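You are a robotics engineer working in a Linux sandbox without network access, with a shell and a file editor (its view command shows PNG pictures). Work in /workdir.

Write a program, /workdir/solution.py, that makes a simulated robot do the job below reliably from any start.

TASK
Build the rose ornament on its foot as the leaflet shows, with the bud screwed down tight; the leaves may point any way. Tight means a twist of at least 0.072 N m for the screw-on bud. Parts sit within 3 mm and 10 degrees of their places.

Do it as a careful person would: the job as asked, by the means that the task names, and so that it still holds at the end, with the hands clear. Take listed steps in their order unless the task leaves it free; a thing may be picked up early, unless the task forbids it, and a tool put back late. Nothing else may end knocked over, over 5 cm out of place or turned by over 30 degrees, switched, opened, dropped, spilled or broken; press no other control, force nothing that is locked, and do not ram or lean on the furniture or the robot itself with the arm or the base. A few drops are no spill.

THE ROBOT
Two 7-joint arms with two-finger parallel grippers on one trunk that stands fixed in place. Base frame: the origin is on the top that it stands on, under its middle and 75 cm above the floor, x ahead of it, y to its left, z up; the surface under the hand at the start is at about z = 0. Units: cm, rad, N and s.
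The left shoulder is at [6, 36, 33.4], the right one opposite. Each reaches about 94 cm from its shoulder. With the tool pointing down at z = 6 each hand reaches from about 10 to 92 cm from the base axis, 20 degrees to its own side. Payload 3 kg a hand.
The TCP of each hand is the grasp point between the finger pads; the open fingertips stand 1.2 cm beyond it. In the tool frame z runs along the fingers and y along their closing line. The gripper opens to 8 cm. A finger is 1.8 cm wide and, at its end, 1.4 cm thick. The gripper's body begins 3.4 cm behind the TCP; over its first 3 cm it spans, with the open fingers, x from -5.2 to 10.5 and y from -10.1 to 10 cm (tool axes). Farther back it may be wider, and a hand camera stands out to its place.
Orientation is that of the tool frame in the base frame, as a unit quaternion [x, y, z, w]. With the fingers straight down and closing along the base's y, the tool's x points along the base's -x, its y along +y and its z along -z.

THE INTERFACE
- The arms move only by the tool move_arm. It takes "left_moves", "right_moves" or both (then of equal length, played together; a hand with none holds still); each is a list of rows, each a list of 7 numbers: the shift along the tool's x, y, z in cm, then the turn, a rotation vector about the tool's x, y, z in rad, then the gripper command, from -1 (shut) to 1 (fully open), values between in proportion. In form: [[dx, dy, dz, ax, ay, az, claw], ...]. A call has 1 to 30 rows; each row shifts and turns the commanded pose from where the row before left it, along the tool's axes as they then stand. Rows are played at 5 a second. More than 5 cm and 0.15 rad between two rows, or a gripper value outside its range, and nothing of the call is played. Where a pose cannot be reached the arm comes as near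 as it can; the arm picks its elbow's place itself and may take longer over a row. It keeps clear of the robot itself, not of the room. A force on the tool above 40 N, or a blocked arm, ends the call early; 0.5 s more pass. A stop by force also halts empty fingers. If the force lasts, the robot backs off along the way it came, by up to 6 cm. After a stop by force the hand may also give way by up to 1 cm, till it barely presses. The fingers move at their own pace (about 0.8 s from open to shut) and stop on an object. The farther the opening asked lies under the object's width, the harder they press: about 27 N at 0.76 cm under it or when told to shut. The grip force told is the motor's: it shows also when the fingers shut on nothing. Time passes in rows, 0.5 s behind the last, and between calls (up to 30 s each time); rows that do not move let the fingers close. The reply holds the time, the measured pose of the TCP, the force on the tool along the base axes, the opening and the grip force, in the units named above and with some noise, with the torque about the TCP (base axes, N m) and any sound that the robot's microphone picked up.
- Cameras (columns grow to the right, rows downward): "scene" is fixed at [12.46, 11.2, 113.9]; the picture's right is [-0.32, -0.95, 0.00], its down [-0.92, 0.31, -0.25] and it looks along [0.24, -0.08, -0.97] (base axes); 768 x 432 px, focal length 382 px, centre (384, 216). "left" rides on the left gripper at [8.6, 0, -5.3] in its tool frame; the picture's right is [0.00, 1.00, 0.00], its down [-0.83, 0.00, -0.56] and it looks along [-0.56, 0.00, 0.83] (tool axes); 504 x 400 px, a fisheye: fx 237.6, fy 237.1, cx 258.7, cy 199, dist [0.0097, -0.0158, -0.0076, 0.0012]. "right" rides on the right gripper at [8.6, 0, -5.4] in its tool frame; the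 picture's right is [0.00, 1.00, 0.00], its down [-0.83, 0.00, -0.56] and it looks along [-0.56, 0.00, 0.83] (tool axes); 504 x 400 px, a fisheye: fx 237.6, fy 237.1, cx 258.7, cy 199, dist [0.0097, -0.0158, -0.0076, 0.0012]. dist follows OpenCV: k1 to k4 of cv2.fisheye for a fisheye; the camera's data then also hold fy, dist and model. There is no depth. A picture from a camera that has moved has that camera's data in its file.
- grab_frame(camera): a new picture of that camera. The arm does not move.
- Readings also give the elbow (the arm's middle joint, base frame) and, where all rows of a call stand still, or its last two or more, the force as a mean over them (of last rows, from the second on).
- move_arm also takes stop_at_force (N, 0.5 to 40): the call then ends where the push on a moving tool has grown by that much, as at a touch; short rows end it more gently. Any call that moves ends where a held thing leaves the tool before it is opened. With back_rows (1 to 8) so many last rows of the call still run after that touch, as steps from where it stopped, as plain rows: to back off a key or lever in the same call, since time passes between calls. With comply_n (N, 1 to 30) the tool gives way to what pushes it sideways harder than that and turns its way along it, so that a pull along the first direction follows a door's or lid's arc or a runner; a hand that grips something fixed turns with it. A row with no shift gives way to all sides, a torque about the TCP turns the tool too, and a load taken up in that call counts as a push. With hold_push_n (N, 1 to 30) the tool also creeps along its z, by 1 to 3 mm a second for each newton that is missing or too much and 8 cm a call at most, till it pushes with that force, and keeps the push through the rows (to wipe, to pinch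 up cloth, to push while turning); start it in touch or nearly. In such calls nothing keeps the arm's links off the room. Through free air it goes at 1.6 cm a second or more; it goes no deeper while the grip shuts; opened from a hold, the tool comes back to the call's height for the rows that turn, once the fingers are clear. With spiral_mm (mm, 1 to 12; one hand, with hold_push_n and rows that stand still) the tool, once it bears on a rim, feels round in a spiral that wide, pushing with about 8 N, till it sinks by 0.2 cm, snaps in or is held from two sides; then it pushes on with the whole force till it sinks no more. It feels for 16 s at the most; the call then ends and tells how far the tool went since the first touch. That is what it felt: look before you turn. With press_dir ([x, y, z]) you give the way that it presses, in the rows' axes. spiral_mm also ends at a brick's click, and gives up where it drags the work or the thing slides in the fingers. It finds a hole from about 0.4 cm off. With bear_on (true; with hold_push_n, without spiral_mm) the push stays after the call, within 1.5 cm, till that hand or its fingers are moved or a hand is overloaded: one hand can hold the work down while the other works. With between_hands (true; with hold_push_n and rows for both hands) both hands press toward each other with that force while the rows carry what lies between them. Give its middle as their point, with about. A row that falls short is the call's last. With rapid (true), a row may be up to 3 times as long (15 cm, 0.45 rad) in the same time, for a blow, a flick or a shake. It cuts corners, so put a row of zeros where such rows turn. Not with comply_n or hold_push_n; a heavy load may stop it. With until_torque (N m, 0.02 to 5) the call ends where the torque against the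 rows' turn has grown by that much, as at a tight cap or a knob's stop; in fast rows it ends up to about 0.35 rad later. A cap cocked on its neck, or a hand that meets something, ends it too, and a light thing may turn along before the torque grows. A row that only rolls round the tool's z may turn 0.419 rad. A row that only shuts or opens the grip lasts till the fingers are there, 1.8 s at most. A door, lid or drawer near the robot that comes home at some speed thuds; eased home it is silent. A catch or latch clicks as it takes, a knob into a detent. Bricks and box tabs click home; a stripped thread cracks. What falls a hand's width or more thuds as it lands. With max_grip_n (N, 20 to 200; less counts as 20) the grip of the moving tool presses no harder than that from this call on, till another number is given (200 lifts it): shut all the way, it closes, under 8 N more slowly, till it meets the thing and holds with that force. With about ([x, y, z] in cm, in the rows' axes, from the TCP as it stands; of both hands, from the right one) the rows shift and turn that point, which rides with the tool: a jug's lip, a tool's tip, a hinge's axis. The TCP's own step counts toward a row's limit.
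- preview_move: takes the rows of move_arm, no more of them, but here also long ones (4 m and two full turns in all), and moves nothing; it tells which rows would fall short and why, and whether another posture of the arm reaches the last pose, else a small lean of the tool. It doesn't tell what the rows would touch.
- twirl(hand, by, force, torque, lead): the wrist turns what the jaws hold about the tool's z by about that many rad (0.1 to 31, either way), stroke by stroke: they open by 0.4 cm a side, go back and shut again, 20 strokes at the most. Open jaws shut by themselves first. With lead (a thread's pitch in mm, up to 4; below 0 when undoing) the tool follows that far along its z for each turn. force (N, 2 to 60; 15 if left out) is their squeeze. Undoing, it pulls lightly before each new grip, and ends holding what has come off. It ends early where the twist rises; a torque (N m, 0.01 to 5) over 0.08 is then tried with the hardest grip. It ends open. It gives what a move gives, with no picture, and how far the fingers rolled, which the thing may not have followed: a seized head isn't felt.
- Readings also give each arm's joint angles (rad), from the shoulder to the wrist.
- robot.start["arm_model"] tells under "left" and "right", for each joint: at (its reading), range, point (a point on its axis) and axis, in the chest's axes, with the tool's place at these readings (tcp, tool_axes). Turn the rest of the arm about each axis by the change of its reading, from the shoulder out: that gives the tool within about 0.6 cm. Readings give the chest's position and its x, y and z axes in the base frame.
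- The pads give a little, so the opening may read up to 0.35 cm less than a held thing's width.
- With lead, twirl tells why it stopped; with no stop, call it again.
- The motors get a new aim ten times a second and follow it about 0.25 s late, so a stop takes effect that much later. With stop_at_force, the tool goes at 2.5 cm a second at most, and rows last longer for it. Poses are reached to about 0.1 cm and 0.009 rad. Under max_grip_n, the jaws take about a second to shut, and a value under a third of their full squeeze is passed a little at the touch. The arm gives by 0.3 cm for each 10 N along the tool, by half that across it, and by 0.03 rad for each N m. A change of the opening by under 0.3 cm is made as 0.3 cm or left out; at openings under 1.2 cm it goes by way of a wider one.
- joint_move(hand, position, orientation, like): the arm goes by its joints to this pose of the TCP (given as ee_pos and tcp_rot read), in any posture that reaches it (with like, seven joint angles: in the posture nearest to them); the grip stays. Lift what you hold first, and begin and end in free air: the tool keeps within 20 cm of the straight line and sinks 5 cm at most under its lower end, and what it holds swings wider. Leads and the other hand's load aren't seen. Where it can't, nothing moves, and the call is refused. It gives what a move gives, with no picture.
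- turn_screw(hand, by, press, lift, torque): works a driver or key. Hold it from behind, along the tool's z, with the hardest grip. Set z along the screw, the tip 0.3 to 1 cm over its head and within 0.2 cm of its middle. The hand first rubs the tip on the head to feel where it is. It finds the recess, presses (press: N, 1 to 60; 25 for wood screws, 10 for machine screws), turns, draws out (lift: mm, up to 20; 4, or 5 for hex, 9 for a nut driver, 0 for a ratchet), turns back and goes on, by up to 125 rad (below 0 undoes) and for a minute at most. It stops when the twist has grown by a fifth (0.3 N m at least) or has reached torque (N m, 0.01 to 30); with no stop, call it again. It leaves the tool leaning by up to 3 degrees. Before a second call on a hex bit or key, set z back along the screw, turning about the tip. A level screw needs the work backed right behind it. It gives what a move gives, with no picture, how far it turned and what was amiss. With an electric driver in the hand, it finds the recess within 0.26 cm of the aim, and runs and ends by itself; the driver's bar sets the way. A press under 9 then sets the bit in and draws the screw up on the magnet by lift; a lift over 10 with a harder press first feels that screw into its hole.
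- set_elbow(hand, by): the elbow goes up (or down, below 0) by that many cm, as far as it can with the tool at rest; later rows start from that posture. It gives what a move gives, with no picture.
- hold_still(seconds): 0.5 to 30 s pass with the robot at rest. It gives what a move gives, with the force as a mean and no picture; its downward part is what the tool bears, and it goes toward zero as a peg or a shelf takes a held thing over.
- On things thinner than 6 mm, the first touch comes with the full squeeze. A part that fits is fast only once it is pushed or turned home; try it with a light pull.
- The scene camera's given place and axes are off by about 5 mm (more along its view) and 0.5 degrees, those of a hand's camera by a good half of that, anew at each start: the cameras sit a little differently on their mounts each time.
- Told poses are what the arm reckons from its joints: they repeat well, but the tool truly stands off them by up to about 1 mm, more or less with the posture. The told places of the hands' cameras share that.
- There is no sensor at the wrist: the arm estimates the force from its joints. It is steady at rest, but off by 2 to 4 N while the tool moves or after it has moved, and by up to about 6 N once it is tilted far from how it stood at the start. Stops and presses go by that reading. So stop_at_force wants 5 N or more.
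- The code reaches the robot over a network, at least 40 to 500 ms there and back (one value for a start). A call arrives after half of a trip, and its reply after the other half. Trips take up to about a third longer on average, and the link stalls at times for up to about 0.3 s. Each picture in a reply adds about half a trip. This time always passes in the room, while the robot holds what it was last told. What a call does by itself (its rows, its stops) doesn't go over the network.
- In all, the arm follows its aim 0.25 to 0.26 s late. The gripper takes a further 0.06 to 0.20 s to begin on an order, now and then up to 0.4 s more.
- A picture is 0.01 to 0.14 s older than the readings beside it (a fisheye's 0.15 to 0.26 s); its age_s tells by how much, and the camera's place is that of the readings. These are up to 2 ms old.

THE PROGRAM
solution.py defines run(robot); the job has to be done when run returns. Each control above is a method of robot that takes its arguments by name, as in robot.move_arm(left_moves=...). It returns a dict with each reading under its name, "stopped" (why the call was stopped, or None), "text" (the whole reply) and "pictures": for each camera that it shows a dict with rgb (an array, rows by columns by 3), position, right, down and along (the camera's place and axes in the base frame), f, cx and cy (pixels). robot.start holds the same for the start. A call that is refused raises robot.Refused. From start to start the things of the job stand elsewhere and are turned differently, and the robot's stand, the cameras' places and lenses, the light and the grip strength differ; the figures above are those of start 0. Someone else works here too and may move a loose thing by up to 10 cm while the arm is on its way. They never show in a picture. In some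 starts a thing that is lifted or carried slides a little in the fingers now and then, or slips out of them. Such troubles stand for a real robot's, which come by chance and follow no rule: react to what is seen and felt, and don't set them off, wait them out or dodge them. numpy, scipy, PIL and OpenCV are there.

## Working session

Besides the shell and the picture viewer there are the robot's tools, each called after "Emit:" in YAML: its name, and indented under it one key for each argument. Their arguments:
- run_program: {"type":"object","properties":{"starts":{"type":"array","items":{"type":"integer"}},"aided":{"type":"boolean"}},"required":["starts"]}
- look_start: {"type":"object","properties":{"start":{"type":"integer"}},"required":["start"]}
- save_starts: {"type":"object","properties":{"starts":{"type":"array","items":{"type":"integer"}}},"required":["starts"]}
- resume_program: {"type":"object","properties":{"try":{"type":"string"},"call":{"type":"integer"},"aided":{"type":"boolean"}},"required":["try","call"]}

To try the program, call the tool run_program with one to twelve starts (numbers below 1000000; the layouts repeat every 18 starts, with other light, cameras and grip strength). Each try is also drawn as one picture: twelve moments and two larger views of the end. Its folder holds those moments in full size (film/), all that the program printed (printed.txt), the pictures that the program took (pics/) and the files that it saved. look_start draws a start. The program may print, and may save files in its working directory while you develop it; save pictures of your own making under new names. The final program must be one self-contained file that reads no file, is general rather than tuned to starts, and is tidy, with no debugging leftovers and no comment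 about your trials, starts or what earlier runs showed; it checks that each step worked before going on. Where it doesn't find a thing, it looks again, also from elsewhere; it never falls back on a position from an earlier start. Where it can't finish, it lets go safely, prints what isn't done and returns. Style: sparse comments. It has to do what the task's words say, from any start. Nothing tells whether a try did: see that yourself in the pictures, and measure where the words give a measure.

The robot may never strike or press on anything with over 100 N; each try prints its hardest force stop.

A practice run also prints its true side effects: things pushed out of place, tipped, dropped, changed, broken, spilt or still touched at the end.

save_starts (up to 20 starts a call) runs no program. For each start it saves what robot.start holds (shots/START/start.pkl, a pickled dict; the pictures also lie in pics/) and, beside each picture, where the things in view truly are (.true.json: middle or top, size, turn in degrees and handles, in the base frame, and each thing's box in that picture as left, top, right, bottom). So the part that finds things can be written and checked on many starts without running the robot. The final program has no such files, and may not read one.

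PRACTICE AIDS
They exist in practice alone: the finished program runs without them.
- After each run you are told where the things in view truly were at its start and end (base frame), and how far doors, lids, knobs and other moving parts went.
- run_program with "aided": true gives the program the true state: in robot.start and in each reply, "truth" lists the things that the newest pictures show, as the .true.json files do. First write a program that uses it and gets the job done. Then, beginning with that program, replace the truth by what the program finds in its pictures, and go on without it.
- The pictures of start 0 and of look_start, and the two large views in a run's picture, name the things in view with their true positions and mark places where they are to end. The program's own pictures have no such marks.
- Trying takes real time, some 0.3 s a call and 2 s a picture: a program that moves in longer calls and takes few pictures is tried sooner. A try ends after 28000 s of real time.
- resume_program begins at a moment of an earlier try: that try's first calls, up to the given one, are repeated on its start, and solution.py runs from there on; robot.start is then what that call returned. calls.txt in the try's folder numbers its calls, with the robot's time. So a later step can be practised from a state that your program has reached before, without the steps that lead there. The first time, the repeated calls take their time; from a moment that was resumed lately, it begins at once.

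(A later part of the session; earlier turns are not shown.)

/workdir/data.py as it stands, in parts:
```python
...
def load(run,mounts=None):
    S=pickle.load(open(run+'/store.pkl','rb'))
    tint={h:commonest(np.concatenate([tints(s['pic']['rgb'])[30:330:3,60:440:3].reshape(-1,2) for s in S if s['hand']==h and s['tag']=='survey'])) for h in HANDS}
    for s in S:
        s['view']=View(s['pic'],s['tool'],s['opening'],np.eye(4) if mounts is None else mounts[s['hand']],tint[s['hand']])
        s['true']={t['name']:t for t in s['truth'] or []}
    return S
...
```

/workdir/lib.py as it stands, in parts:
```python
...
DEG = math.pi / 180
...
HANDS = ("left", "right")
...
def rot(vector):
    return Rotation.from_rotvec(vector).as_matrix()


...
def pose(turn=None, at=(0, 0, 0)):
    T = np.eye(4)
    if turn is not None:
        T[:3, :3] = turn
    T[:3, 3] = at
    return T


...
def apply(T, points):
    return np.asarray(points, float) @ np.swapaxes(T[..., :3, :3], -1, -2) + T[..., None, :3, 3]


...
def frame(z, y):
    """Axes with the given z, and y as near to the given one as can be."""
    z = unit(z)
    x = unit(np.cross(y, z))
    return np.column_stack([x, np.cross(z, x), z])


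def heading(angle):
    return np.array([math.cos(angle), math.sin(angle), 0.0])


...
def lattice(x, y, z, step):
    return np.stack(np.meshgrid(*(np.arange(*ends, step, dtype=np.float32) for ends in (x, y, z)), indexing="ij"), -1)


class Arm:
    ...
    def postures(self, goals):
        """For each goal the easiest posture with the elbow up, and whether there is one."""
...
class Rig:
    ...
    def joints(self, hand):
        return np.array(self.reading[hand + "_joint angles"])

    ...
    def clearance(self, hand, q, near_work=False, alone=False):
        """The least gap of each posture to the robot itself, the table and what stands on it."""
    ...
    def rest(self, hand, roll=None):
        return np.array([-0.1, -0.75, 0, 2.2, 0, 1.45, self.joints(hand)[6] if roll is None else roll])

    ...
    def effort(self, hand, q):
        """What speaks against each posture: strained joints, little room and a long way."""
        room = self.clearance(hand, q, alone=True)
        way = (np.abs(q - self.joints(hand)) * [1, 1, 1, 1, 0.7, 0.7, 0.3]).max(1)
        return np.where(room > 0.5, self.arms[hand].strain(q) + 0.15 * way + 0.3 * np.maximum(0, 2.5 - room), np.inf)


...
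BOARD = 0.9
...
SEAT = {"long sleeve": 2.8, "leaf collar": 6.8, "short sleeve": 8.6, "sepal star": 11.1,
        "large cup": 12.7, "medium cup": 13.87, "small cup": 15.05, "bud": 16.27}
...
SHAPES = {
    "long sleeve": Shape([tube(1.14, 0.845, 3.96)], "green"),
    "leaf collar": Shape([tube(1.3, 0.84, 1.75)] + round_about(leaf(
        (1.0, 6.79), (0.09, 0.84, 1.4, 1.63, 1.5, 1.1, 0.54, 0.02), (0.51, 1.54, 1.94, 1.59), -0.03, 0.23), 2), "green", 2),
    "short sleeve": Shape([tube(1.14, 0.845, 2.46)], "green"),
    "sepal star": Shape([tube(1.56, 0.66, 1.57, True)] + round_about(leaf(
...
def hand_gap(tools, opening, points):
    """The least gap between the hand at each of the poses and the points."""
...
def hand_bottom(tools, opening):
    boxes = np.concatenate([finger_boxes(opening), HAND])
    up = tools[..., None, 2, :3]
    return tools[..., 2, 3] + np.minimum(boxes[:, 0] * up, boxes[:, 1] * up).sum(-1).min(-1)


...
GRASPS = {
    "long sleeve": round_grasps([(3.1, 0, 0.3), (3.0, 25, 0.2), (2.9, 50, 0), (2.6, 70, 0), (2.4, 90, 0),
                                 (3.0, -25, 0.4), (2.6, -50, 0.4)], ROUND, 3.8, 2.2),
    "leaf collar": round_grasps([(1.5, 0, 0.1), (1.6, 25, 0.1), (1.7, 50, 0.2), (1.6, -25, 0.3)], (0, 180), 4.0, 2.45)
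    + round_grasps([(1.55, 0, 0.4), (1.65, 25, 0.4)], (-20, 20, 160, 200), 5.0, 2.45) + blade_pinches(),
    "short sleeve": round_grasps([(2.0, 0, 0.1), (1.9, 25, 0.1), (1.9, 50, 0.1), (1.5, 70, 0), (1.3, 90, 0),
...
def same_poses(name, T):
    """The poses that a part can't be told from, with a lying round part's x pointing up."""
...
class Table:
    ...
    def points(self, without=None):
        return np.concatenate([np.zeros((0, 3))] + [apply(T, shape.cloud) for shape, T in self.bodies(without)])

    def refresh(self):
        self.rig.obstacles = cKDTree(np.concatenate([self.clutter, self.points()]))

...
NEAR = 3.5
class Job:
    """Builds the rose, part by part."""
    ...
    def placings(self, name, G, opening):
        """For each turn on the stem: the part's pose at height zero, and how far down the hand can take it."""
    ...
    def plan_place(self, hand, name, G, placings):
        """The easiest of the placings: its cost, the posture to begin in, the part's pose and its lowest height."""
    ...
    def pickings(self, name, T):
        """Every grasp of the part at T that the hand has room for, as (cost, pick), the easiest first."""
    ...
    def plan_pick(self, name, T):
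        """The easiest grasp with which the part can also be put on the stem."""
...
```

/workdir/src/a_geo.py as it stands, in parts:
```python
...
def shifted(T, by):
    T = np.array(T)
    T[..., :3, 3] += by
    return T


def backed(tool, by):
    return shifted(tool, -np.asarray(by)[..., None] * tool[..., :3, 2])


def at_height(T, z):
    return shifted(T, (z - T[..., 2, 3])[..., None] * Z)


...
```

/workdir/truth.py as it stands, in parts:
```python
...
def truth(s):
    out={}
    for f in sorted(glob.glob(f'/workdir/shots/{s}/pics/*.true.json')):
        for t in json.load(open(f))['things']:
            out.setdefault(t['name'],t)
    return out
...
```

```bash
cd /workdir && cat src/c_cam.py src/f_fit.py
```

```text
def tints(rgb):
    logs = np.log(cv2.GaussianBlur(rgb.astype(np.float32), (0, 0), 0.7) + 3)
    return np.stack([logs[..., 0] - logs[..., 1], logs[..., 2] - logs[..., 1]], -1)


def commonest(values):
    centre = np.median(values, 0)
    for reach in (0.15, 0.08, 0.05, 0.04, 0.04, 0.04):
        apart = np.linalg.norm(values - centre, axis=1)
        centre = values[apart <= max(reach, apart.min())].mean(0)
    return centre


def ramp(values, low, high):
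    return np.clip((values - low) / (high - low), 0, 1).astype(np.float32)


def sample(image, pixels):
    pixels = np.asarray(pixels, np.float32)
    flat = pixels.reshape(-1, 2)
    padded = np.zeros((-(-len(flat) // 1024) * 1024 or 1024, 2), np.float32)
    padded[:len(flat)] = flat
    out = cv2.remap(image, padded.reshape(-1, 1024, 2), None, cv2.INTER_LINEAR, borderMode=cv2.BORDER_REPLICATE)
    return out.reshape((-1,) + image.shape[2:])[:len(flat)].reshape(pixels.shape[:-1] + image.shape[2:])


# A finger as boxes: half its width, then from and to outward of the pad's face, then from and to along the tool.
FINGER = np.array([[0.9, 0.0, 1.45, -0.8, 1.2], [1.0, 0.6, 2.2, -1.8, -0.6], [1.05, 1.2, 2.65, -3.5, -1.6],
                   [1.05, 0.0, 2.65, -4.5, -3.0]])


def finger_boxes(opening):
    boxes = []
    for half, inner, outer, back, front in FINGER:
        boxes.append([[-half, opening / 2 + inner, back], [half, opening / 2 + outer, front]])
        boxes.append([[-half, -opening / 2 - outer, back], [half, -opening / 2 - inner, front]])
    return np.array(boxes)


class View:
    """One picture of a hand's fisheye, with the camera's pose corrected for its mount."""

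    def __init__(self, picture, tool, opening, mount, table_tint):
        self.rgb = np.asarray(picture["rgb"])
        self.told = pose(frame(picture["along"], picture["down"]), picture["position"])
        self.T = self.told @ mount
        self.tool, self.opening, self.table_tint = tool, opening, table_tint
        self.focal = np.array([picture["f"], picture["fy"]])
        self.middle = np.array([picture["cx"], picture["cy"]])
        self.dist = np.array(picture["dist"])
        self.size = np.array(self.rgb.shape[1::-1])
        self.smooth = cv2.GaussianBlur(self.rgb.astype(np.float32), (0, 0), 0.6)
        self._masks = {}

    @property
    def eye(self):
        return self.T[:3, 3]

    def _spread(self, theta):
        k, t = self.dist, theta * theta
        return 1 + t * (k[0] + t * (k[1] + t * (k[2] + t * k[3])))

    def project(self, points):
        c = (np.asarray(points, float) - self.eye) @ self.T[:3, :3]
        r = np.hypot(c[..., 0], c[..., 1]) + 1e-9
        theta = np.arctan2(r, c[..., 2])
        scale = theta * self._spread(np.minimum(theta, 1.3)) / r
        return self.middle + self.focal * c[..., :2] * scale[..., None]

    def rays(self, pixels):
        d = (np.asarray(pixels, float) - self.middle) / self.focal
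        r = np.linalg.norm(d, axis=-1) + 1e-9
        theta = r
        for _ in range(4):
            theta = r / self._spread(theta)
        local = np.concatenate([d * (np.sin(theta) / r)[..., None], np.cos(theta)[..., None]], -1)
        return local @ self.T[:3, :3].T

    def on_level(self, pixels, z):
        rays = self.rays(pixels)
        return self.eye + rays * ((z - self.eye[2]) / np.minimum(rays[..., 2], -1e-3))[..., None]

    def framed(self, pixels):
        inside = ((pixels > 3) & (pixels < self.size - 4)).all(-1)
        return inside & (np.linalg.norm(pixels - self.middle, axis=-1) < 0.99 * self.focal[0])

    def sees(self, points, margin=0.12):
        """Which points are in the picture and not behind the camera's own hand."""
        back = inv(self.tool)
        eye, local = apply(back, [self.eye])[0], apply(back, points)
        boxes = np.concatenate([finger_boxes(self.opening), [[[-3.2, -10.3, -12], [2.2, 10.3, -3.6]]]])
        way = local - eye
        way[np.abs(way) < 1e-9] = 1e-9
        a = (boxes[:, 0] - margin - eye) / way[:, None]
        b = (boxes[:, 1] + margin - eye) / way[:, None]
        enter, leave = np.minimum(a, b).max(-1), np.maximum(a, b).min(-1)
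        return self.framed(self.project(points)) & ~((enter < leave) & (enter < 1) & (leave > 0)).any(1)

    def mask(self, colour):
        """How much each pixel has the named colour, judged against the table's own."""
        if not self._masks:
            red, blue = np.moveaxis(tints(self.rgb) - self.table_tint, -1, 0)
            purple, pale = 0.8 * red + 0.6 * blue, 0.8 * blue - 0.6 * red
            lit = ramp(self.smooth.max(-1), 10, 22)
            plain = ramp(-np.abs(purple), -0.13, -0.08)
            pink = ramp(blue + 0.33 * red, 0.12, 0.21) * ramp(red, 0.06, 0.16) * lit
            self._masks = {"green": ramp(-purple, 0.13, 0.29) * lit,
                           "pink": pink,
                           "crimson": pink * ramp(purple, 0.3, 0.6),
                           "white": plain * ramp(pale, 0.05, 0.13) * ramp(self.smooth.max(-1), 50, 70),
                           "wood": plain * ramp(-pale, -0.07, -0.03) * lit}
        return self._masks[colour]

    def open_pixels(self):
        """One where the picture shows the room and not the camera's own hand."""
        pixels = np.stack(np.meshgrid(*(np.arange(1.5, n, 4) for n in self.size)), -1)
        seen = self.sees(self.eye + 30 * self.rays(pixels.reshape(-1, 2)), 0.35).reshape(pixels.shape[:2])
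        return cv2.resize(cv2.erode(seen.astype(np.float32), np.ones((3, 3))), tuple(map(int, self.size)))

    def covered_by(self, points):
        image = np.zeros(self.rgb.shape[:2], np.float32)
        for pixel, far in zip(self.project(points), np.linalg.norm(points - self.eye, axis=1)):
            cv2.circle(image, tuple(map(int, pixel.round())), int(3.5 + 0.4 * self.focal[0] / far), 1.0, -1)
        return image


BOARD = 0.9
# How far a pose may be off: along x, y and z, then about them.
FLAT = (4, 4, 0.02, 0.008, 0.008, 1.2)
LOOSE = (4, 4, 4, 1.2, 1.2, 1.2)
KNOWN = (0.12, 0.12, 0.12, 0.025, 0.025, 0.025)
SLIDING = (4, 4, 0.004, 0.001, 0.001, 0.001)


def find_edges(view, colour, pixels, normals, contrast, reach):
    """Where along each normal the picture has the edge, and how sure that is."""
    step = 0.5 if reach < 6 else 1.0
    pad = int(2 / step)
    offsets = np.arange(-int(reach / step) - pad, int(reach / step) + pad + 1) * step
    places = pixels[:, None] + offsets[:, None] * normals[:, None]
    side = normals[:, None, ::-1] * [0.8, -0.8]
    profile = sum(sample(view.smooth, places + k * side) for k in (-1, 0, 1)) / 3
    slope = np.linalg.norm(profile[:, 2:] - profile[:, :-2], axis=-1)[:, pad - 1:len(offsets) - pad - 1] / (2 * step)
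    level = np.linalg.norm(profile, axis=-1)[:, pad:-pad] + 60
    strength = slope / (slope + 0.04 * level)
    if colour is not None:
        inside = sample(view.mask(colour), places)
        change = np.clip(inside[:, :-2 * pad] - inside[:, 2 * pad:], 0, 1)
        strength *= np.where(contrast[:, None], change, 0.7)
    offsets = offsets[pad:-pad]
    peak = np.zeros(slope.shape, bool)
    peak[:, 1:-1] = (slope[:, 1:-1] >= slope[:, :-2]) & (slope[:, 1:-1] > slope[:, 2:])
    best = (strength * peak * np.exp(-(offsets / reach) ** 2)).argmax(1).clip(1, len(offsets) - 2)
    rows = np.arange(len(best))
    a, b, c = (slope[rows, best + k] for k in (-1, 0, 1))
    shift = np.clip(0.5 * (a - c) / np.minimum(a - 2 * b + c, -1e-6), -1, 1)
    return offsets[best] + step * shift, ramp((strength * peak)[rows, best], 0.08, 0.45)


def nudged(T, about, by):
    """T shifted by by[:3] and turned by by[3:] about a point of the body."""
    centre = apply(T, [about])[0]
    turn = rot(by[3:])
    return pose(turn @ T[:3, :3], centre + by[:3] + turn @ (T[:3, 3] - centre))


def fit(shape, T, views, reaches, spread, hiding=(), riders=()):
    """Moves the shape, and those that ride on it, until their edges lie on the edges in the views.

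    Returns the pose and the share of the outline that matched."""
    moved, stiffness, score = np.zeros(6), np.diag(16 / np.square(spread)), 0.0
    for reach in reaches:
        centre = apply(T, [shape.middle])[0]
        bodies = [(shape, T)] + [(rider, T @ offset) for rider, offset in riders]
        terms = []
        for view, (body, U) in itertools.product(views, bodies):
            before = [both for both in bodies if both[0] is not body] + list(hiding)
            index, pixels, normals, outline, contrast, weight = body.edges(view, U, reach <= 3, before)
            if len(index) < 4:
                continue
            offset, sure = find_edges(view, body.colour, pixels, normals, contrast, reach)
            points = apply(U, body.marks[index])
            d = np.stack([np.einsum("ij,ij->i", view.project(points + 0.01 * e) - pixels, normals) / 0.01
                          for e in (X, Y, Z)], 1)
            terms.append((np.concatenate([d, np.cross(points - centre, d)], 1), offset, weight * sure, weight * outline))
        if not terms:
            return T, 0.0
        J, e, w, n = (np.concatenate(column) for column in zip(*terms))
        by = np.zeros(6)
        for scale in (0.6, 0.3, 0.2):
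            W = J.T * (w / (1 + ((e - J @ by) / max(0.5, scale * reach)) ** 2))
            by = np.linalg.solve(W @ J + stiffness, W @ e - stiffness @ moved)
        moved += by
        T = nudged(T, shape.middle, by)
        good = (w > 0) * np.exp(-((e - J @ by) / 1.3) ** 2)
        score = float(n @ good / (n.sum() + 2))
    return T, score


def colour_match(shape, T, views, hiding=()):
    """How much more of the shape's colour the views show just within its outline than just without."""
    steps, weights = [[0]], [[2]]
    for view in views:
        _, pixels, normals, _, contrast, weight = shape.edges(view, T, False, hiding)
        inside, outside = (sample(view.mask(shape.colour), pixels + k * normals) for k in (-2, 3))
        steps.append(np.clip(inside - outside, 0, 1))
        weights.append(weight * contrast)
    return float(np.average(np.concatenate(steps), weights=np.concatenate(weights)))


def settle(shape, T, views, reaches, hiding=()):
    """Fits a loose part as lying flat on the table or on a board, or else as leaning. Returns a score and the pose."""
    def judged(start, spread, handicap):
        U, score = fit(shape, start, views, reaches, spread, hiding)
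        return (score + colour_match(shape, U, views, hiding)) / 2 - handicap, U

    axis = T[:3, 2]
    level = np.sign(axis[2]) * Z if abs(axis[2]) > 0.7 else unit(axis * [1, 1, 0])
    U = nudged(T, shape.middle, np.concatenate([np.zeros(3), angle_between(axis, level) * unit(np.cross(axis, level))]))
    lowest = apply(U, shape.points)[:, 2].min()
    flat = max((judged(shifted(U, (floor - lowest) * Z), FLAT, 0) for floor in (0, BOARD)), key=first)
    return max(flat, *(judged(start, LOOSE, 0.03) for start in (T, flat[1])), key=first)


def mount_from_pads(views):
    """Where a hand's camera sits on its mount, from where it sees the open fingers' dark pads."""
    view = views[0]
    grey = np.log(np.mean([each.smooth.sum(-1) for each in views], 0) + 30)
    face, back = view.opening / 2, view.opening / 2 + 0.9
    corners = np.array([[0.9, face, 0.95], [0.9, back, 0.95], [0.9, back, -0.5], [-0.92, back, -0.5], [-0.92, face, -0.5]])
    share = np.linspace(0.15, 0.85, 8)[:, None]
    marks = np.concatenate([a + share * (b - a) for a, b in zip(corners, corners[1:])])
    along = np.repeat(unit(np.diff(corners, axis=0)), 8, 0)
    marks = apply(view.tool, np.concatenate([marks, marks * [1, -1, 1]]))
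    along = np.concatenate([along, along * [-1, 1, -1]]) @ view.tool[:3, :3].T
    pixels = view.project(marks)
    normals = unit((view.project(marks + 0.01 * along) - pixels)[:, ::-1] * [1, -1])
    normals *= np.sign(((pixels - view.project(marks.reshape(2, -1, 3).mean(1)).repeat(32, 0)) * normals).sum())
    best = np.zeros(3)
    for step, reach in ((0.2, 3), (0.06, 1.5), (0.015, 0.8)):
        tries = best + step * lattice((-6, 7), (-6, 7), (-6, 7), 1).reshape(-1, 3)
        pixels = view.project(marks - tries[:, None] @ view.T[:3, :3].T)
        score = np.minimum(sample(grey, pixels + reach * normals) - sample(grey, pixels - reach * normals), 0.6).mean(1)
        best = np.average(tries, 0, np.exp((score - score.max()) / 0.01))
    return pose(None, best)


def stem_yaw(views, foot, low):
    """The turn of the five-sided stem above the given height, from where its corners show."""
    yaws, radius = np.arange(72) * DEG, 0.78
    across, shifts = np.arange(-44, 45) * 0.025, np.arange(-6, 7) * 0.02
    zones = [across < -0.7, np.abs(across) < 0.7, across > 0.7]
    total = np.zeros(len(yaws))
    for view in views:
        toward = (view.eye - foot) * [1, 1, 0]
        far, side = np.linalg.norm(toward), np.cross(Z, unit(toward))
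        angle = yaws[:, None] + np.arange(5) * FIFTH - math.atan2(toward[1], toward[0])
        corners = radius * np.sin(angle) * far / (far - radius * np.cos(angle)) + shifts[:, None, None]
        seen = far * np.cos(np.maximum(np.abs(wrap(angle)) - FIFTH / 2, 0)) > radius * math.cos(FIFTH / 2)
        votes = np.zeros((len(shifts), len(yaws)))
        for top in np.arange(15.2, low + 1.9, -2):
            axis = foot + np.arange(top - 2, top, 0.1)[:, None] * Z
            if not view.sees(axis, 0.9).all():
                continue
            strip = np.log(sample(view.smooth, view.project(axis[:, None] + across[:, None] * side)) + 20)
            slope = np.median(np.gradient(strip, axis=1), 0)
            blur = np.linalg.norm(axis[10] - view.eye) / view.focal[0]
            basis = np.exp(-0.5 * ((across - corners[..., None]) / blur) ** 2) * seen[..., None]
            basis = np.concatenate([basis, np.broadcast_to(zones, basis.shape[:2] + (3, len(across)))], 2)
            along = basis @ slope
            explained = (along * np.linalg.solve(basis @ np.swapaxes(basis, 2, 3) + 0.05 * np.eye(8), along)).sum((2, 3))
            votes -= np.log(1.02 * (slope ** 2).sum() - explained + 1e-9)
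        total += votes.max(0)
    return yaws[total.argmax()]


def smooth_end(T, views):
    """Above zero where the views show the bud's plain lower end at the origin of T, below for its ringed top."""
    rings = np.array([r * heading(a) for r in (0.6, 0.75, 0.9) for a in np.arange(0, 6.2, 0.2)])
    points, evidence = apply(T, rings), 0.0
    for view in views:
        if unit(T[:3, 3] - view.eye) @ T[:3, 2] > 0.3 and view.sees(points).all():
            low, high = np.percentile(np.log(sample(view.smooth[..., 0], view.project(points)) + 5), [15, 85])
            evidence += np.clip(0.27 - (high - low), -0.2, 0.2)
    return evidence
```

```bash
cd /workdir && cat truth.py data.py | head -120; ls runs; cat truths.txt | head -30
```

```text
import json,glob
NAMES=['ornament foot','long stem sleeve','leaf collar','short stem sleeve','sepal star','large petal cup','medium petal cup','small petal cup','screw-on bud']
def truth(s):
    out={}
    for f in sorted(glob.glob(f'/workdir/shots/{s}/pics/*.true.json')):
        for t in json.load(open(f))['things']:
            out.setdefault(t['name'],t)
    return out
if __name__=='__main__':
    import pickle
    for s in range(18):
        T=truth(s)
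        d=pickle.load(open(f'shots/{s}/start.pkl','rb'))
        print('==',s,d['left_ee_pos'],d['right_ee_pos'],d['chest position'],d['pictures']['scene']['position'])
        for n,t in T.items():
            print('  ',n,t['centre'],t.get('size'),t.get('yaw'),t.get('tilt'),t.get('foot_top_z'))
import pickle,glob,re,os
from lib import *
def load(run,mounts=None):
    S=pickle.load(open(run+'/store.pkl','rb'))
    tint={h:commonest(np.concatenate([tints(s['pic']['rgb'])[30:330:3,60:440:3].reshape(-1,2) for s in S if s['hand']==h and s['tag']=='survey'])) for h in HANDS}
    for s in S:
        s['view']=View(s['pic'],s['tool'],s['opening'],np.eye(4) if mounts is None else mounts[s['hand']],tint[s['hand']])
        s['true']={t['name']:t for t in s['truth'] or []}
    return S
RUNS=[r for r in ['runs/005_start0']+sorted(glob.glob('runs/006_*')) if glob.glob(r+'/store.pkl')]
def overlay(view,items,centre=None,half=None,n=320,inner=True):
    if centre is None:
        sh,T=items[0]; centre=apply(T,[sh.middle])[0]; half=sh.radius*1.15+0.5
    c=view.project(centre); h=half/np.linalg.norm(centre-view.eye)*view.focal[0]*1.05
    k=n/(2*h); M=np.array([[-k,0,n/2+k*c[0]],[0,-k,n/2+k*c[1]]])
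    im=cv2.warpAffine(view.rgb,M,(n,n),flags=cv2.INTER_CUBIC)
    for sh,T in items:
        idx,px,nr,out,w=sh.edges(view,T,inner,[i for i in items if i[0] is not sh])
        for p,o in zip(px@M[:,:2].T+M[:,2],out):
            cv2.circle(im,(int(p[0]*16),int(p[1]*16)),14,(255,255,0) if o else (0,255,255),-1,cv2.LINE_AA,4)
    return im
002_start0
003_start0
004_start0
005_start0
006_start19
006_start20
006_start21
006_start22
006_start23
006_start24
006_start25
006_start26
006_start27
006_start28
006_start29
006_start30
007_start0
008_start0
009_start0
010_start0
011_start0
012_start0
013_start0
014_start0
015_start0
016_start0
017_start0
018_start0
== 0 [48.48, -1.45, 35.75] [45.24, -42.91, 36.13] [0.01, 0.02, 33.39] [ 12.46  11.2  113.9 ]
   ornament foot [21.7, -1.9, 8.7] [11.2, 11.2, 17.5] 71.0 0 [0.0, 17.5]
   long stem sleeve [20.0, 24.7, 2.9] [2.3, 2.2, 4.0] -90.0 0 [0.9, 4.9]
   leaf collar [35.8, -14.5, 1.9] [13.6, 3.2, 2.0] 8.0 0 [0.9, 2.9]
   short stem sleeve [31.1, -22.7, 2.2] [2.3, 2.2, 2.5] -177.0 0 [0.9, 3.4]
   sepal star [22.1, 13.6, 1.7] [7.6, 7.3, 1.6] -12.0 0 [0.9, 2.5]
   large petal cup [35.8, 38.7, 3.2] [11.6, 11.7, 4.6] -127.0 0 [0.9, 5.5]
   medium petal cup [35.7, -36.6, 3.1] [8.6, 8.7, 4.4] -112.0 0 [0.9, 5.3]
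   small petal cup [33.4, 17.1, 2.9] [5.8, 5.9, 4.1] -123.0 0 [0.9, 5.0]
   screw-on bud [21.5, -15.1, 2.5] [3.2, 3.2, 6.2] 1.0 89 [0.6, 4.3]
   glue nozzle [48.0, -34.5, 16.9] None None None None
   glue bottle collar [48.0, -34.5, 15.0] [2.9, 2.8, 1.6] -128.0 0 [14.2, 15.8]
   bird house ornament [50.9, -60.7, 13.8] [15.3, 5.0, 27.6] -144.0 0 [0.0, 27.7]
   glue bottle [48.0, -34.5, 7.8] [6.1, 4.1, 15.5] -128.0 0 [0.0, 15.5]
   oval sign [50.0, -59.5, 9.1] [8.6, 0.3, 6.5] -144.0 0 [5.8, 12.3]
   orange [64.7, -52.6, 10.6] [8.3, 8.3, 8.3] -41.0 97 [4.5, 16.6]
== 1 [59.04, -2.42, 30.28] [35.07, -47.93, 26.38] [-0.0, -0.0, 33.41] [14.89 82.92 53.59]
   ornament foot [23.7, -1.8, 8.7] [11.2, 11.2, 17.5] -3.0 0 [0.0, 17.5]
   long stem sleeve [19.1, 26.2, 2.9] [2.3, 2.2, 4.0] -174.0 0 [0.9, 4.9]
   leaf collar [21.0, -31.9, 1.9] [13.6, 3.2, 2.0] -81.0 0 [0.9, 2.9]
   short stem sleeve [18.9, -43.3, 2.2] [2.3, 2.2, 2.5] -10.0 0 [0.9, 3.4]
   sepal star [21.1, 13.6, 1.7] [7.6, 7.3, 1.6] -59.0 0 [0.9, 2.5]
   large petal cup [30.9, 34.0, 3.2] [11.6, 11.7, 4.6] -125.0 0 [0.9, 5.5]
   medium petal cup [35.5, -36.1, 3.1] [8.6, 8.7, 4.4] 170.0 0 [0.9, 5.3]
   small petal cup [33.4, 12.5, 2.9] [5.8, 5.9, 4.1] 130.0 0 [0.9, 5.0]
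   screw-on bud [27.3, -16.6, 2.5] [3.2, 3.2, 6.2] -75.0 89 [0.2, 4.8]
   glue nozzle [48.0, -34.5, 16.9] None None None None
   glue bottle collar [48.0, -34.5, 15.0] [2.9, 2.8, 1.6] -128.0 0 [14.2, 15.8]
   thirty second key [20.7, -55.9, 9.9] None None None None
   nail lamp [24.9, -56.4, 5.0] [21.0, 19.7, 9.9] -90.0 0 [0.0, 9.9]
```

```bash
cd /workdir && cat > t_plan.py <<'EOF'
import pickle,sys,time
from lib import *
from truth import truth
np.set_printoptions(precision=2, suppress=True, linewidth=200)
TRUE = {'ornament foot':'foot','long stem sleeve':'long sleeve','leaf collar':'leaf collar','short stem sleeve':'short sleeve','sepal star':'sepal star','large petal cup':'large cup','medium petal cup':'medium cup','small petal cup':'small cup','screw-on bud':'bud'}
class Fake:
    def __init__(s,n): s.start=pickle.load(open(f'shots/{n}/start.pkl','rb'))
if __name__=='__main__':
    V,F=pickle.load(open('runs/018_start0/dev.pkl','rb'))
    for i in (114,115): print(F[i][1],F[i][2])
    for s in range(18):
        T=truth(s)
        print(s,[ (TRUE[n][:8],t['centre'],t['yaw'],t['tilt']) for n,t in T.items() if n in ('ornament foot','screw-on bud')], [n for n in TRUE if n not in T])
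EOF
python3 t_plan.py
```

```text
bud [[ -0.99   0.     0.13  21.09]
 [  0.13   0.     0.99 -18.03]
 [  0.     1.    -0.     2.52]
 [  0.     0.     0.     1.  ]]
bud [[ -0.99  -0.    -0.16  22.03]
 [  0.16  -0.    -0.99 -12.06]
 [  0.    -1.     0.     2.52]
 [  0.     0.     0.     1.  ]]
0 [('foot', [21.7, -1.9, 8.7], 71.0, 0), ('bud', [21.5, -15.1, 2.5], 1.0, 89)] []
1 [('foot', [23.7, -1.8, 8.7], -3.0, 0), ('bud', [27.3, -16.6, 2.5], -75.0, 89)] []
2 [('foot', [21.6, 0.0, 8.7], -44.0, 0), ('bud', [27.2, -12.5, 2.0], 42.0, 107)] []
3 [('foot', [21.9, 1.0, 8.7], -95.0, 0), ('bud', [19.0, -27.6, 2.5], -14.0, 89)] []
4 [('foot', [29.3, 1.2, 8.7], -164.0, 0), ('bud', [34.1, -14.3, 2.5], 114.0, 89)] []
5 [('foot', [25.4, -0.6, 8.7], 10.0, 0), ('bud', [32.3, -10.4, 1.6], 126.0, 89)] []
6 [('foot', [22.9, -4.5, 8.7], 70.0, 0), ('bud', [30.8, -25.7, 2.5], 106.0, 89)] []
7 [('foot', [29.2, -0.4, 8.7], -89.0, 0), ('bud', [45.9, -11.5, 1.6], -167.0, 89)] []
8 [('foot', [30.4, -2.3, 8.7], 43.0, 0), ('bud', [33.4, -25.1, 2.5], -64.0, 89)] []
9 [('foot', [28.2, 2.9, 8.7], -162.0, 0), ('bud', [23.5, -27.6, 2.5], 15.0, 89)] []
10 [('foot', [25.5, -4.0, 8.7], 10.0, 0), ('bud', [23.9, -42.4, 2.5], 13.0, 87)] ['sepal star']
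11 [('foot', [26.9, -3.4, 8.7], -119.0, 0), ('bud', [39.5, -17.6, 1.5], -14.0, 89)] []
12 [('foot', [25.2, -0.5, 8.7], 142.0, 0), ('bud', [22.0, -37.5, 2.5], 50.0, 89)] []
13 [('foot', [29.5, 2.2, 8.7], -112.0, 0), ('bud', [44.3, -15.1, 1.6], -169.0, 89)] ['sepal star']
14 [('foot', [26.7, -1.2, 8.7], 122.0, 0), ('bud', [35.7, -30.9, 2.5], 122.0, 89)] []
15 [('foot', [28.4, -4.8, 8.7], -104.0, 0), ('bud', [37.7, -37.9, 1.8], 67.0, 100)] []
16 [('foot', [21.4, -1.8, 8.7], -160.0, 0), ('bud', [31.0, -2.0, 1.6], 73.0, 89)] []
17 [('foot', [30.0, -2.6, 8.7], -144.0, 0), ('bud', [23.9, -37.3, 2.5], 179.0, 89)] []
```

```bash
cd /workdir && cat > t_plan.py <<'EOF'
import pickle,sys,time
from lib import *
from truth import truth
np.set_printoptions(precision=2, suppress=True, linewidth=200)
TRUE = {'ornament foot':'foot','long stem sleeve':'long sleeve','leaf collar':'leaf collar','short stem sleeve':'short sleeve','sepal star':'sepal star','large petal cup':'large cup','medium petal cup':'medium cup','small petal cup':'small cup','screw-on bud':'bud'}
class Fake:
    def __init__(s,n): s.start=pickle.load(open(f'shots/{n}/start.pkl','rb'))
def world(s,upto,leaf_yaw=0):
    job=Job(Fake(s)); t=job.table; T=truth(s)
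    f=T['ornament foot']; t.foot=pose(rot((f['yaw']+18)*DEG*Z),[*f['centre'][:2],0])
    for n in list(SEAT)[:list(SEAT).index(upto)]:
        t.built[n]=pose(rot(leaf_yaw*DEG*Z) if n=='leaf collar' else None,SEAT[n]*Z)
    pts=[np.array([[200.,0,0]])]
    for n,x in T.items():
        if n in TRUE or not x.get('size') or x['foot_top_z'][1]<2: continue
        a,b,c=np.array(x['size'])/2+1
        if x['tilt']>20: a=b=max(a,b,c)-1
        p=lattice((-a,a+.1),(-b,b+.1),(1.5,x['foot_top_z'][1]+2),1.0).reshape(-1,3)
        pts.append(apply(pose(rot(x['yaw']*DEG*Z),[*x['centre'][:2],0]),p))
    t.clutter=np.concatenate(pts)
    for h in HANDS: job.rig.reading[h+'_joint angles']=list(job.rig.rest(h,0))
    t.refresh()
    return job,T
def lying(name,centre,a,z=None):
    R=frame(heading(a),Z); c=np.array(centre,float)
    return pose(R,c-R@SHAPES[name].middle)
if __name__=='__main__':
    job,T=world(0,'bud',-90)
    V,F=pickle.load(open('runs/018_start0/dev.pkl','rb'))
    for i in (114,115):
        B=F[i][2]; job.table.loose['bud']=[(0,B)]; job.table.refresh()
        P=job.pickings('bud',B)
        print(len(P),[(round(c,2),p.hand,p.grasp.kind) for c,p in P])
        print(job.plan_pick('bud',B))
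    for g in GRASPS['bud'][::18]:
        pl=job.placings('bud',g.tool,g.opening)
        print(g.kind,len(pl[0]),[job.plan_place(h,'bud',g.tool,pl)[0] for h in HANDS])
EOF
python3 t_plan.py
```

```text
0 []
None
0 []
None
(4.6, 0) 18 [np.float64(0.21824100087741855), np.float64(0.21230239554800748)]
(4.6, 25) 18 [np.float64(0.2131597509434835), np.float64(0.20659817752125265)]
(4.2, 50) 18 [np.float64(0.2107284285437732), np.float64(0.20370510346551457)]
(4.2, 60) 18 [np.float64(0.2107691111649074), np.float64(0.20338764432671522)]
(4.5, 70) 18 [np.float64(0.222973583713401), np.float64(0.2125151741233986)]
(5.0, 80) 1 [np.float64(inf), np.float64(inf)]
(4.6, -25) 18 [np.float64(0.21305155564503936), np.float64(0.20654842683033278)]
(4.6, -45) 18 [np.float64(0.21089411560758348), np.float64(0.2039486828464128)]
```

```bash
cd /workdir && cat > t1.py <<'EOF'
from t_plan import *
job,T=world(0,'bud',-90)
V,F=pickle.load(open('runs/018_start0/dev.pkl','rb'))
rig,table=job.rig,job.table; name='bud'
for i in (114,115):
    B=F[i][2]; job.table.loose['bud']=[(0,B)]; job.table.refresh()
    parts=table.points(without=name)[::2]
    for U, grasp in itertools.product(same_poses(name, B), GRASPS[name]):
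        tool=U@grasp.tool
        if tool[2,2]>-0.5: continue
        back = max(0, BOARD + 0.3 - hand_bottom(tool, grasp.opening)) / -tool[2, 2]
        tool=backed(tool,back); near=backed(tool,NEAR)
        way = np.array([tool, backed(tool, NEAR / 2), near] + [shifted(P, z * Z) for P in (tool, near) for z in (3, 7, 12)])
        g=hand_gap(way,grasp.opening,parts)
        if abs(tool[2,1])<.1:
          print(grasp.kind,tool[:3,2],tool[:3,0],'back %.2f'%back,g)
          for h in HANDS:
            hover=at_height(near[None],np.array([15.]))
            q,f=rig.arms[h].postures(hover); print('     ',h,f,q[0],rig.effort(h,q),rig.clearance(h,q,alone=True))
EOF
python3 t1.py
```

```text
(4.2, 50) [-0.09 -0.64 -0.77] [ 0.1   0.76 -0.64] back 2.66 [-4.01 -2.8  -2.5  -2.46 -2.5  -1.6  -2.5  -1.72 -1.26]
      left [ True] [ 1.28  0.11  0.    2.5   1.99  0.3  -2.35] [inf] [-2.48]
      right [ True] [ 1.11  0.03  0.02  2.56 -0.21  1.24 -3.31] [inf] [-2.48]
(4.2, 60) [-0.07 -0.5  -0.87] [ 0.11  0.86 -0.5 ] back 0.20 [-4.12 -2.7  -2.11 -2.   -1.97 -1.57 -2.5  -1.59 -1.14]
      left [ True] [ 1.34  0.16  0.01  2.47  1.48  0.17 -1.79] [inf] [-2.65]
      right [ True] [ 1.17 -0.14 -0.09  2.74 -0.22  1.05 -3.34] [inf] [-2.65]
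(4.5, 70) [-0.05 -0.34 -0.94] [ 0.12  0.93 -0.34] back 0.12 [-2.44 -2.   -2.   -2.   -1.65 -1.34 -1.74 -1.72 -0.39]
      left [ True] [ 1.31  0.15  0.01  2.52  0.72  0.2  -1.08] [inf] [-1.94]
      right [ True] [ 1.23 -0.26 -0.21  2.86 -0.24  0.88 -3.35] [inf] [-1.94]
(5.0, 80) [-0.02 -0.17 -0.98] [ 0.13  0.98 -0.17] back 0.02 [-1.88 -2.   -1.99 -1.59 -1.57 -1.16 -1.62 -1.13  1.49]
      left [ True] [ 1.26  0.15  0.    2.47  0.21  0.37 -0.63] [inf] [-1.67]
      right [ True] [ 1.28 -0.38 -0.33  2.97 -0.3   0.71 -3.35] [inf] [-1.67]
(4.6, -45) [-0.09 -0.7  -0.71] [-0.09 -0.7   0.71] back 0.23 [-4.36 -4.5  -3.35 -4.01 -2.48 -1.5  -2.5  -2.49 -1.48]
      left [ True] [1.25 0.13 0.   2.49 2.14 0.37 0.64] [inf] [-2.57]
      right [ True] [ 1.13  0.07 -0.    2.53 -0.22  1.31 -0.16] [inf] [-2.57]
(4.2, 50) [ 0.1   0.63 -0.77] [-0.12 -0.76 -0.64] back 2.65 [3. 3. 3. 3. 3. 3. 3. 3. 3.]
      left [ True] [ 1.2   0.75  0.26  1.44 -0.35  1.66 -3.33] [inf] [-10.66]
      right [False] [ 1.27 -1.71  0.47  3.02  0.78  1.31 -0.56] [2.21] [4.32]
(4.2, 60) [ 0.08  0.49 -0.87] [-0.14 -0.85 -0.5 ] back 0.20 [3. 3. 3. 3. 3. 3. 3. 3. 3.]
      left [ True] [ 1.14  0.56  0.26  1.73 -0.31  1.38 -3.34] [inf] [-5.9]
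      right [False] [ 0.74 -1.71  0.1   3.02  0.49  1.18 -0.83] [2.03] [8.4]
(4.5, 70) [ 0.06  0.34 -0.94] [-0.15 -0.93 -0.34] back 0.12 [3. 3. 3. 3. 3. 3. 3. 3. 3.]
      left [ True] [ 1.08  0.46  0.28  1.91 -0.28  1.14 -3.37] [inf] [-2.28]
      right [False] [ 0.76 -1.71  0.14  3.02  0.38  1.2  -0.77] [2.01] [7.71]
(5.0, 80) [ 0.03  0.17 -0.98] [-0.16 -0.97 -0.17] back 0.02 [3. 3. 3. 3. 3. 3. 3. 3. 3.]
      left [ True] [ 1.    0.37  0.32  2.06 -0.24  0.9  -3.4 ] [inf] [0.19]
      right [False] [ 0.82 -1.71  0.09  3.02  0.2   1.24 -0.65] [1.99] [6.94]
(4.6, -45) [ 0.12  0.7  -0.71] [0.12 0.7  0.71] back 0.23 [3. 3. 3. 3. 3. 3. 3. 3. 3.]
      left [ True] [ 1.4   0.77 -0.    1.4  -0.24  1.73 -0.28] [inf] [-12.37]
      right [False] [-2.84  1.67 -2.53  3.02 -2.84  3.1  -2.46] [5.38] [6.91]
```

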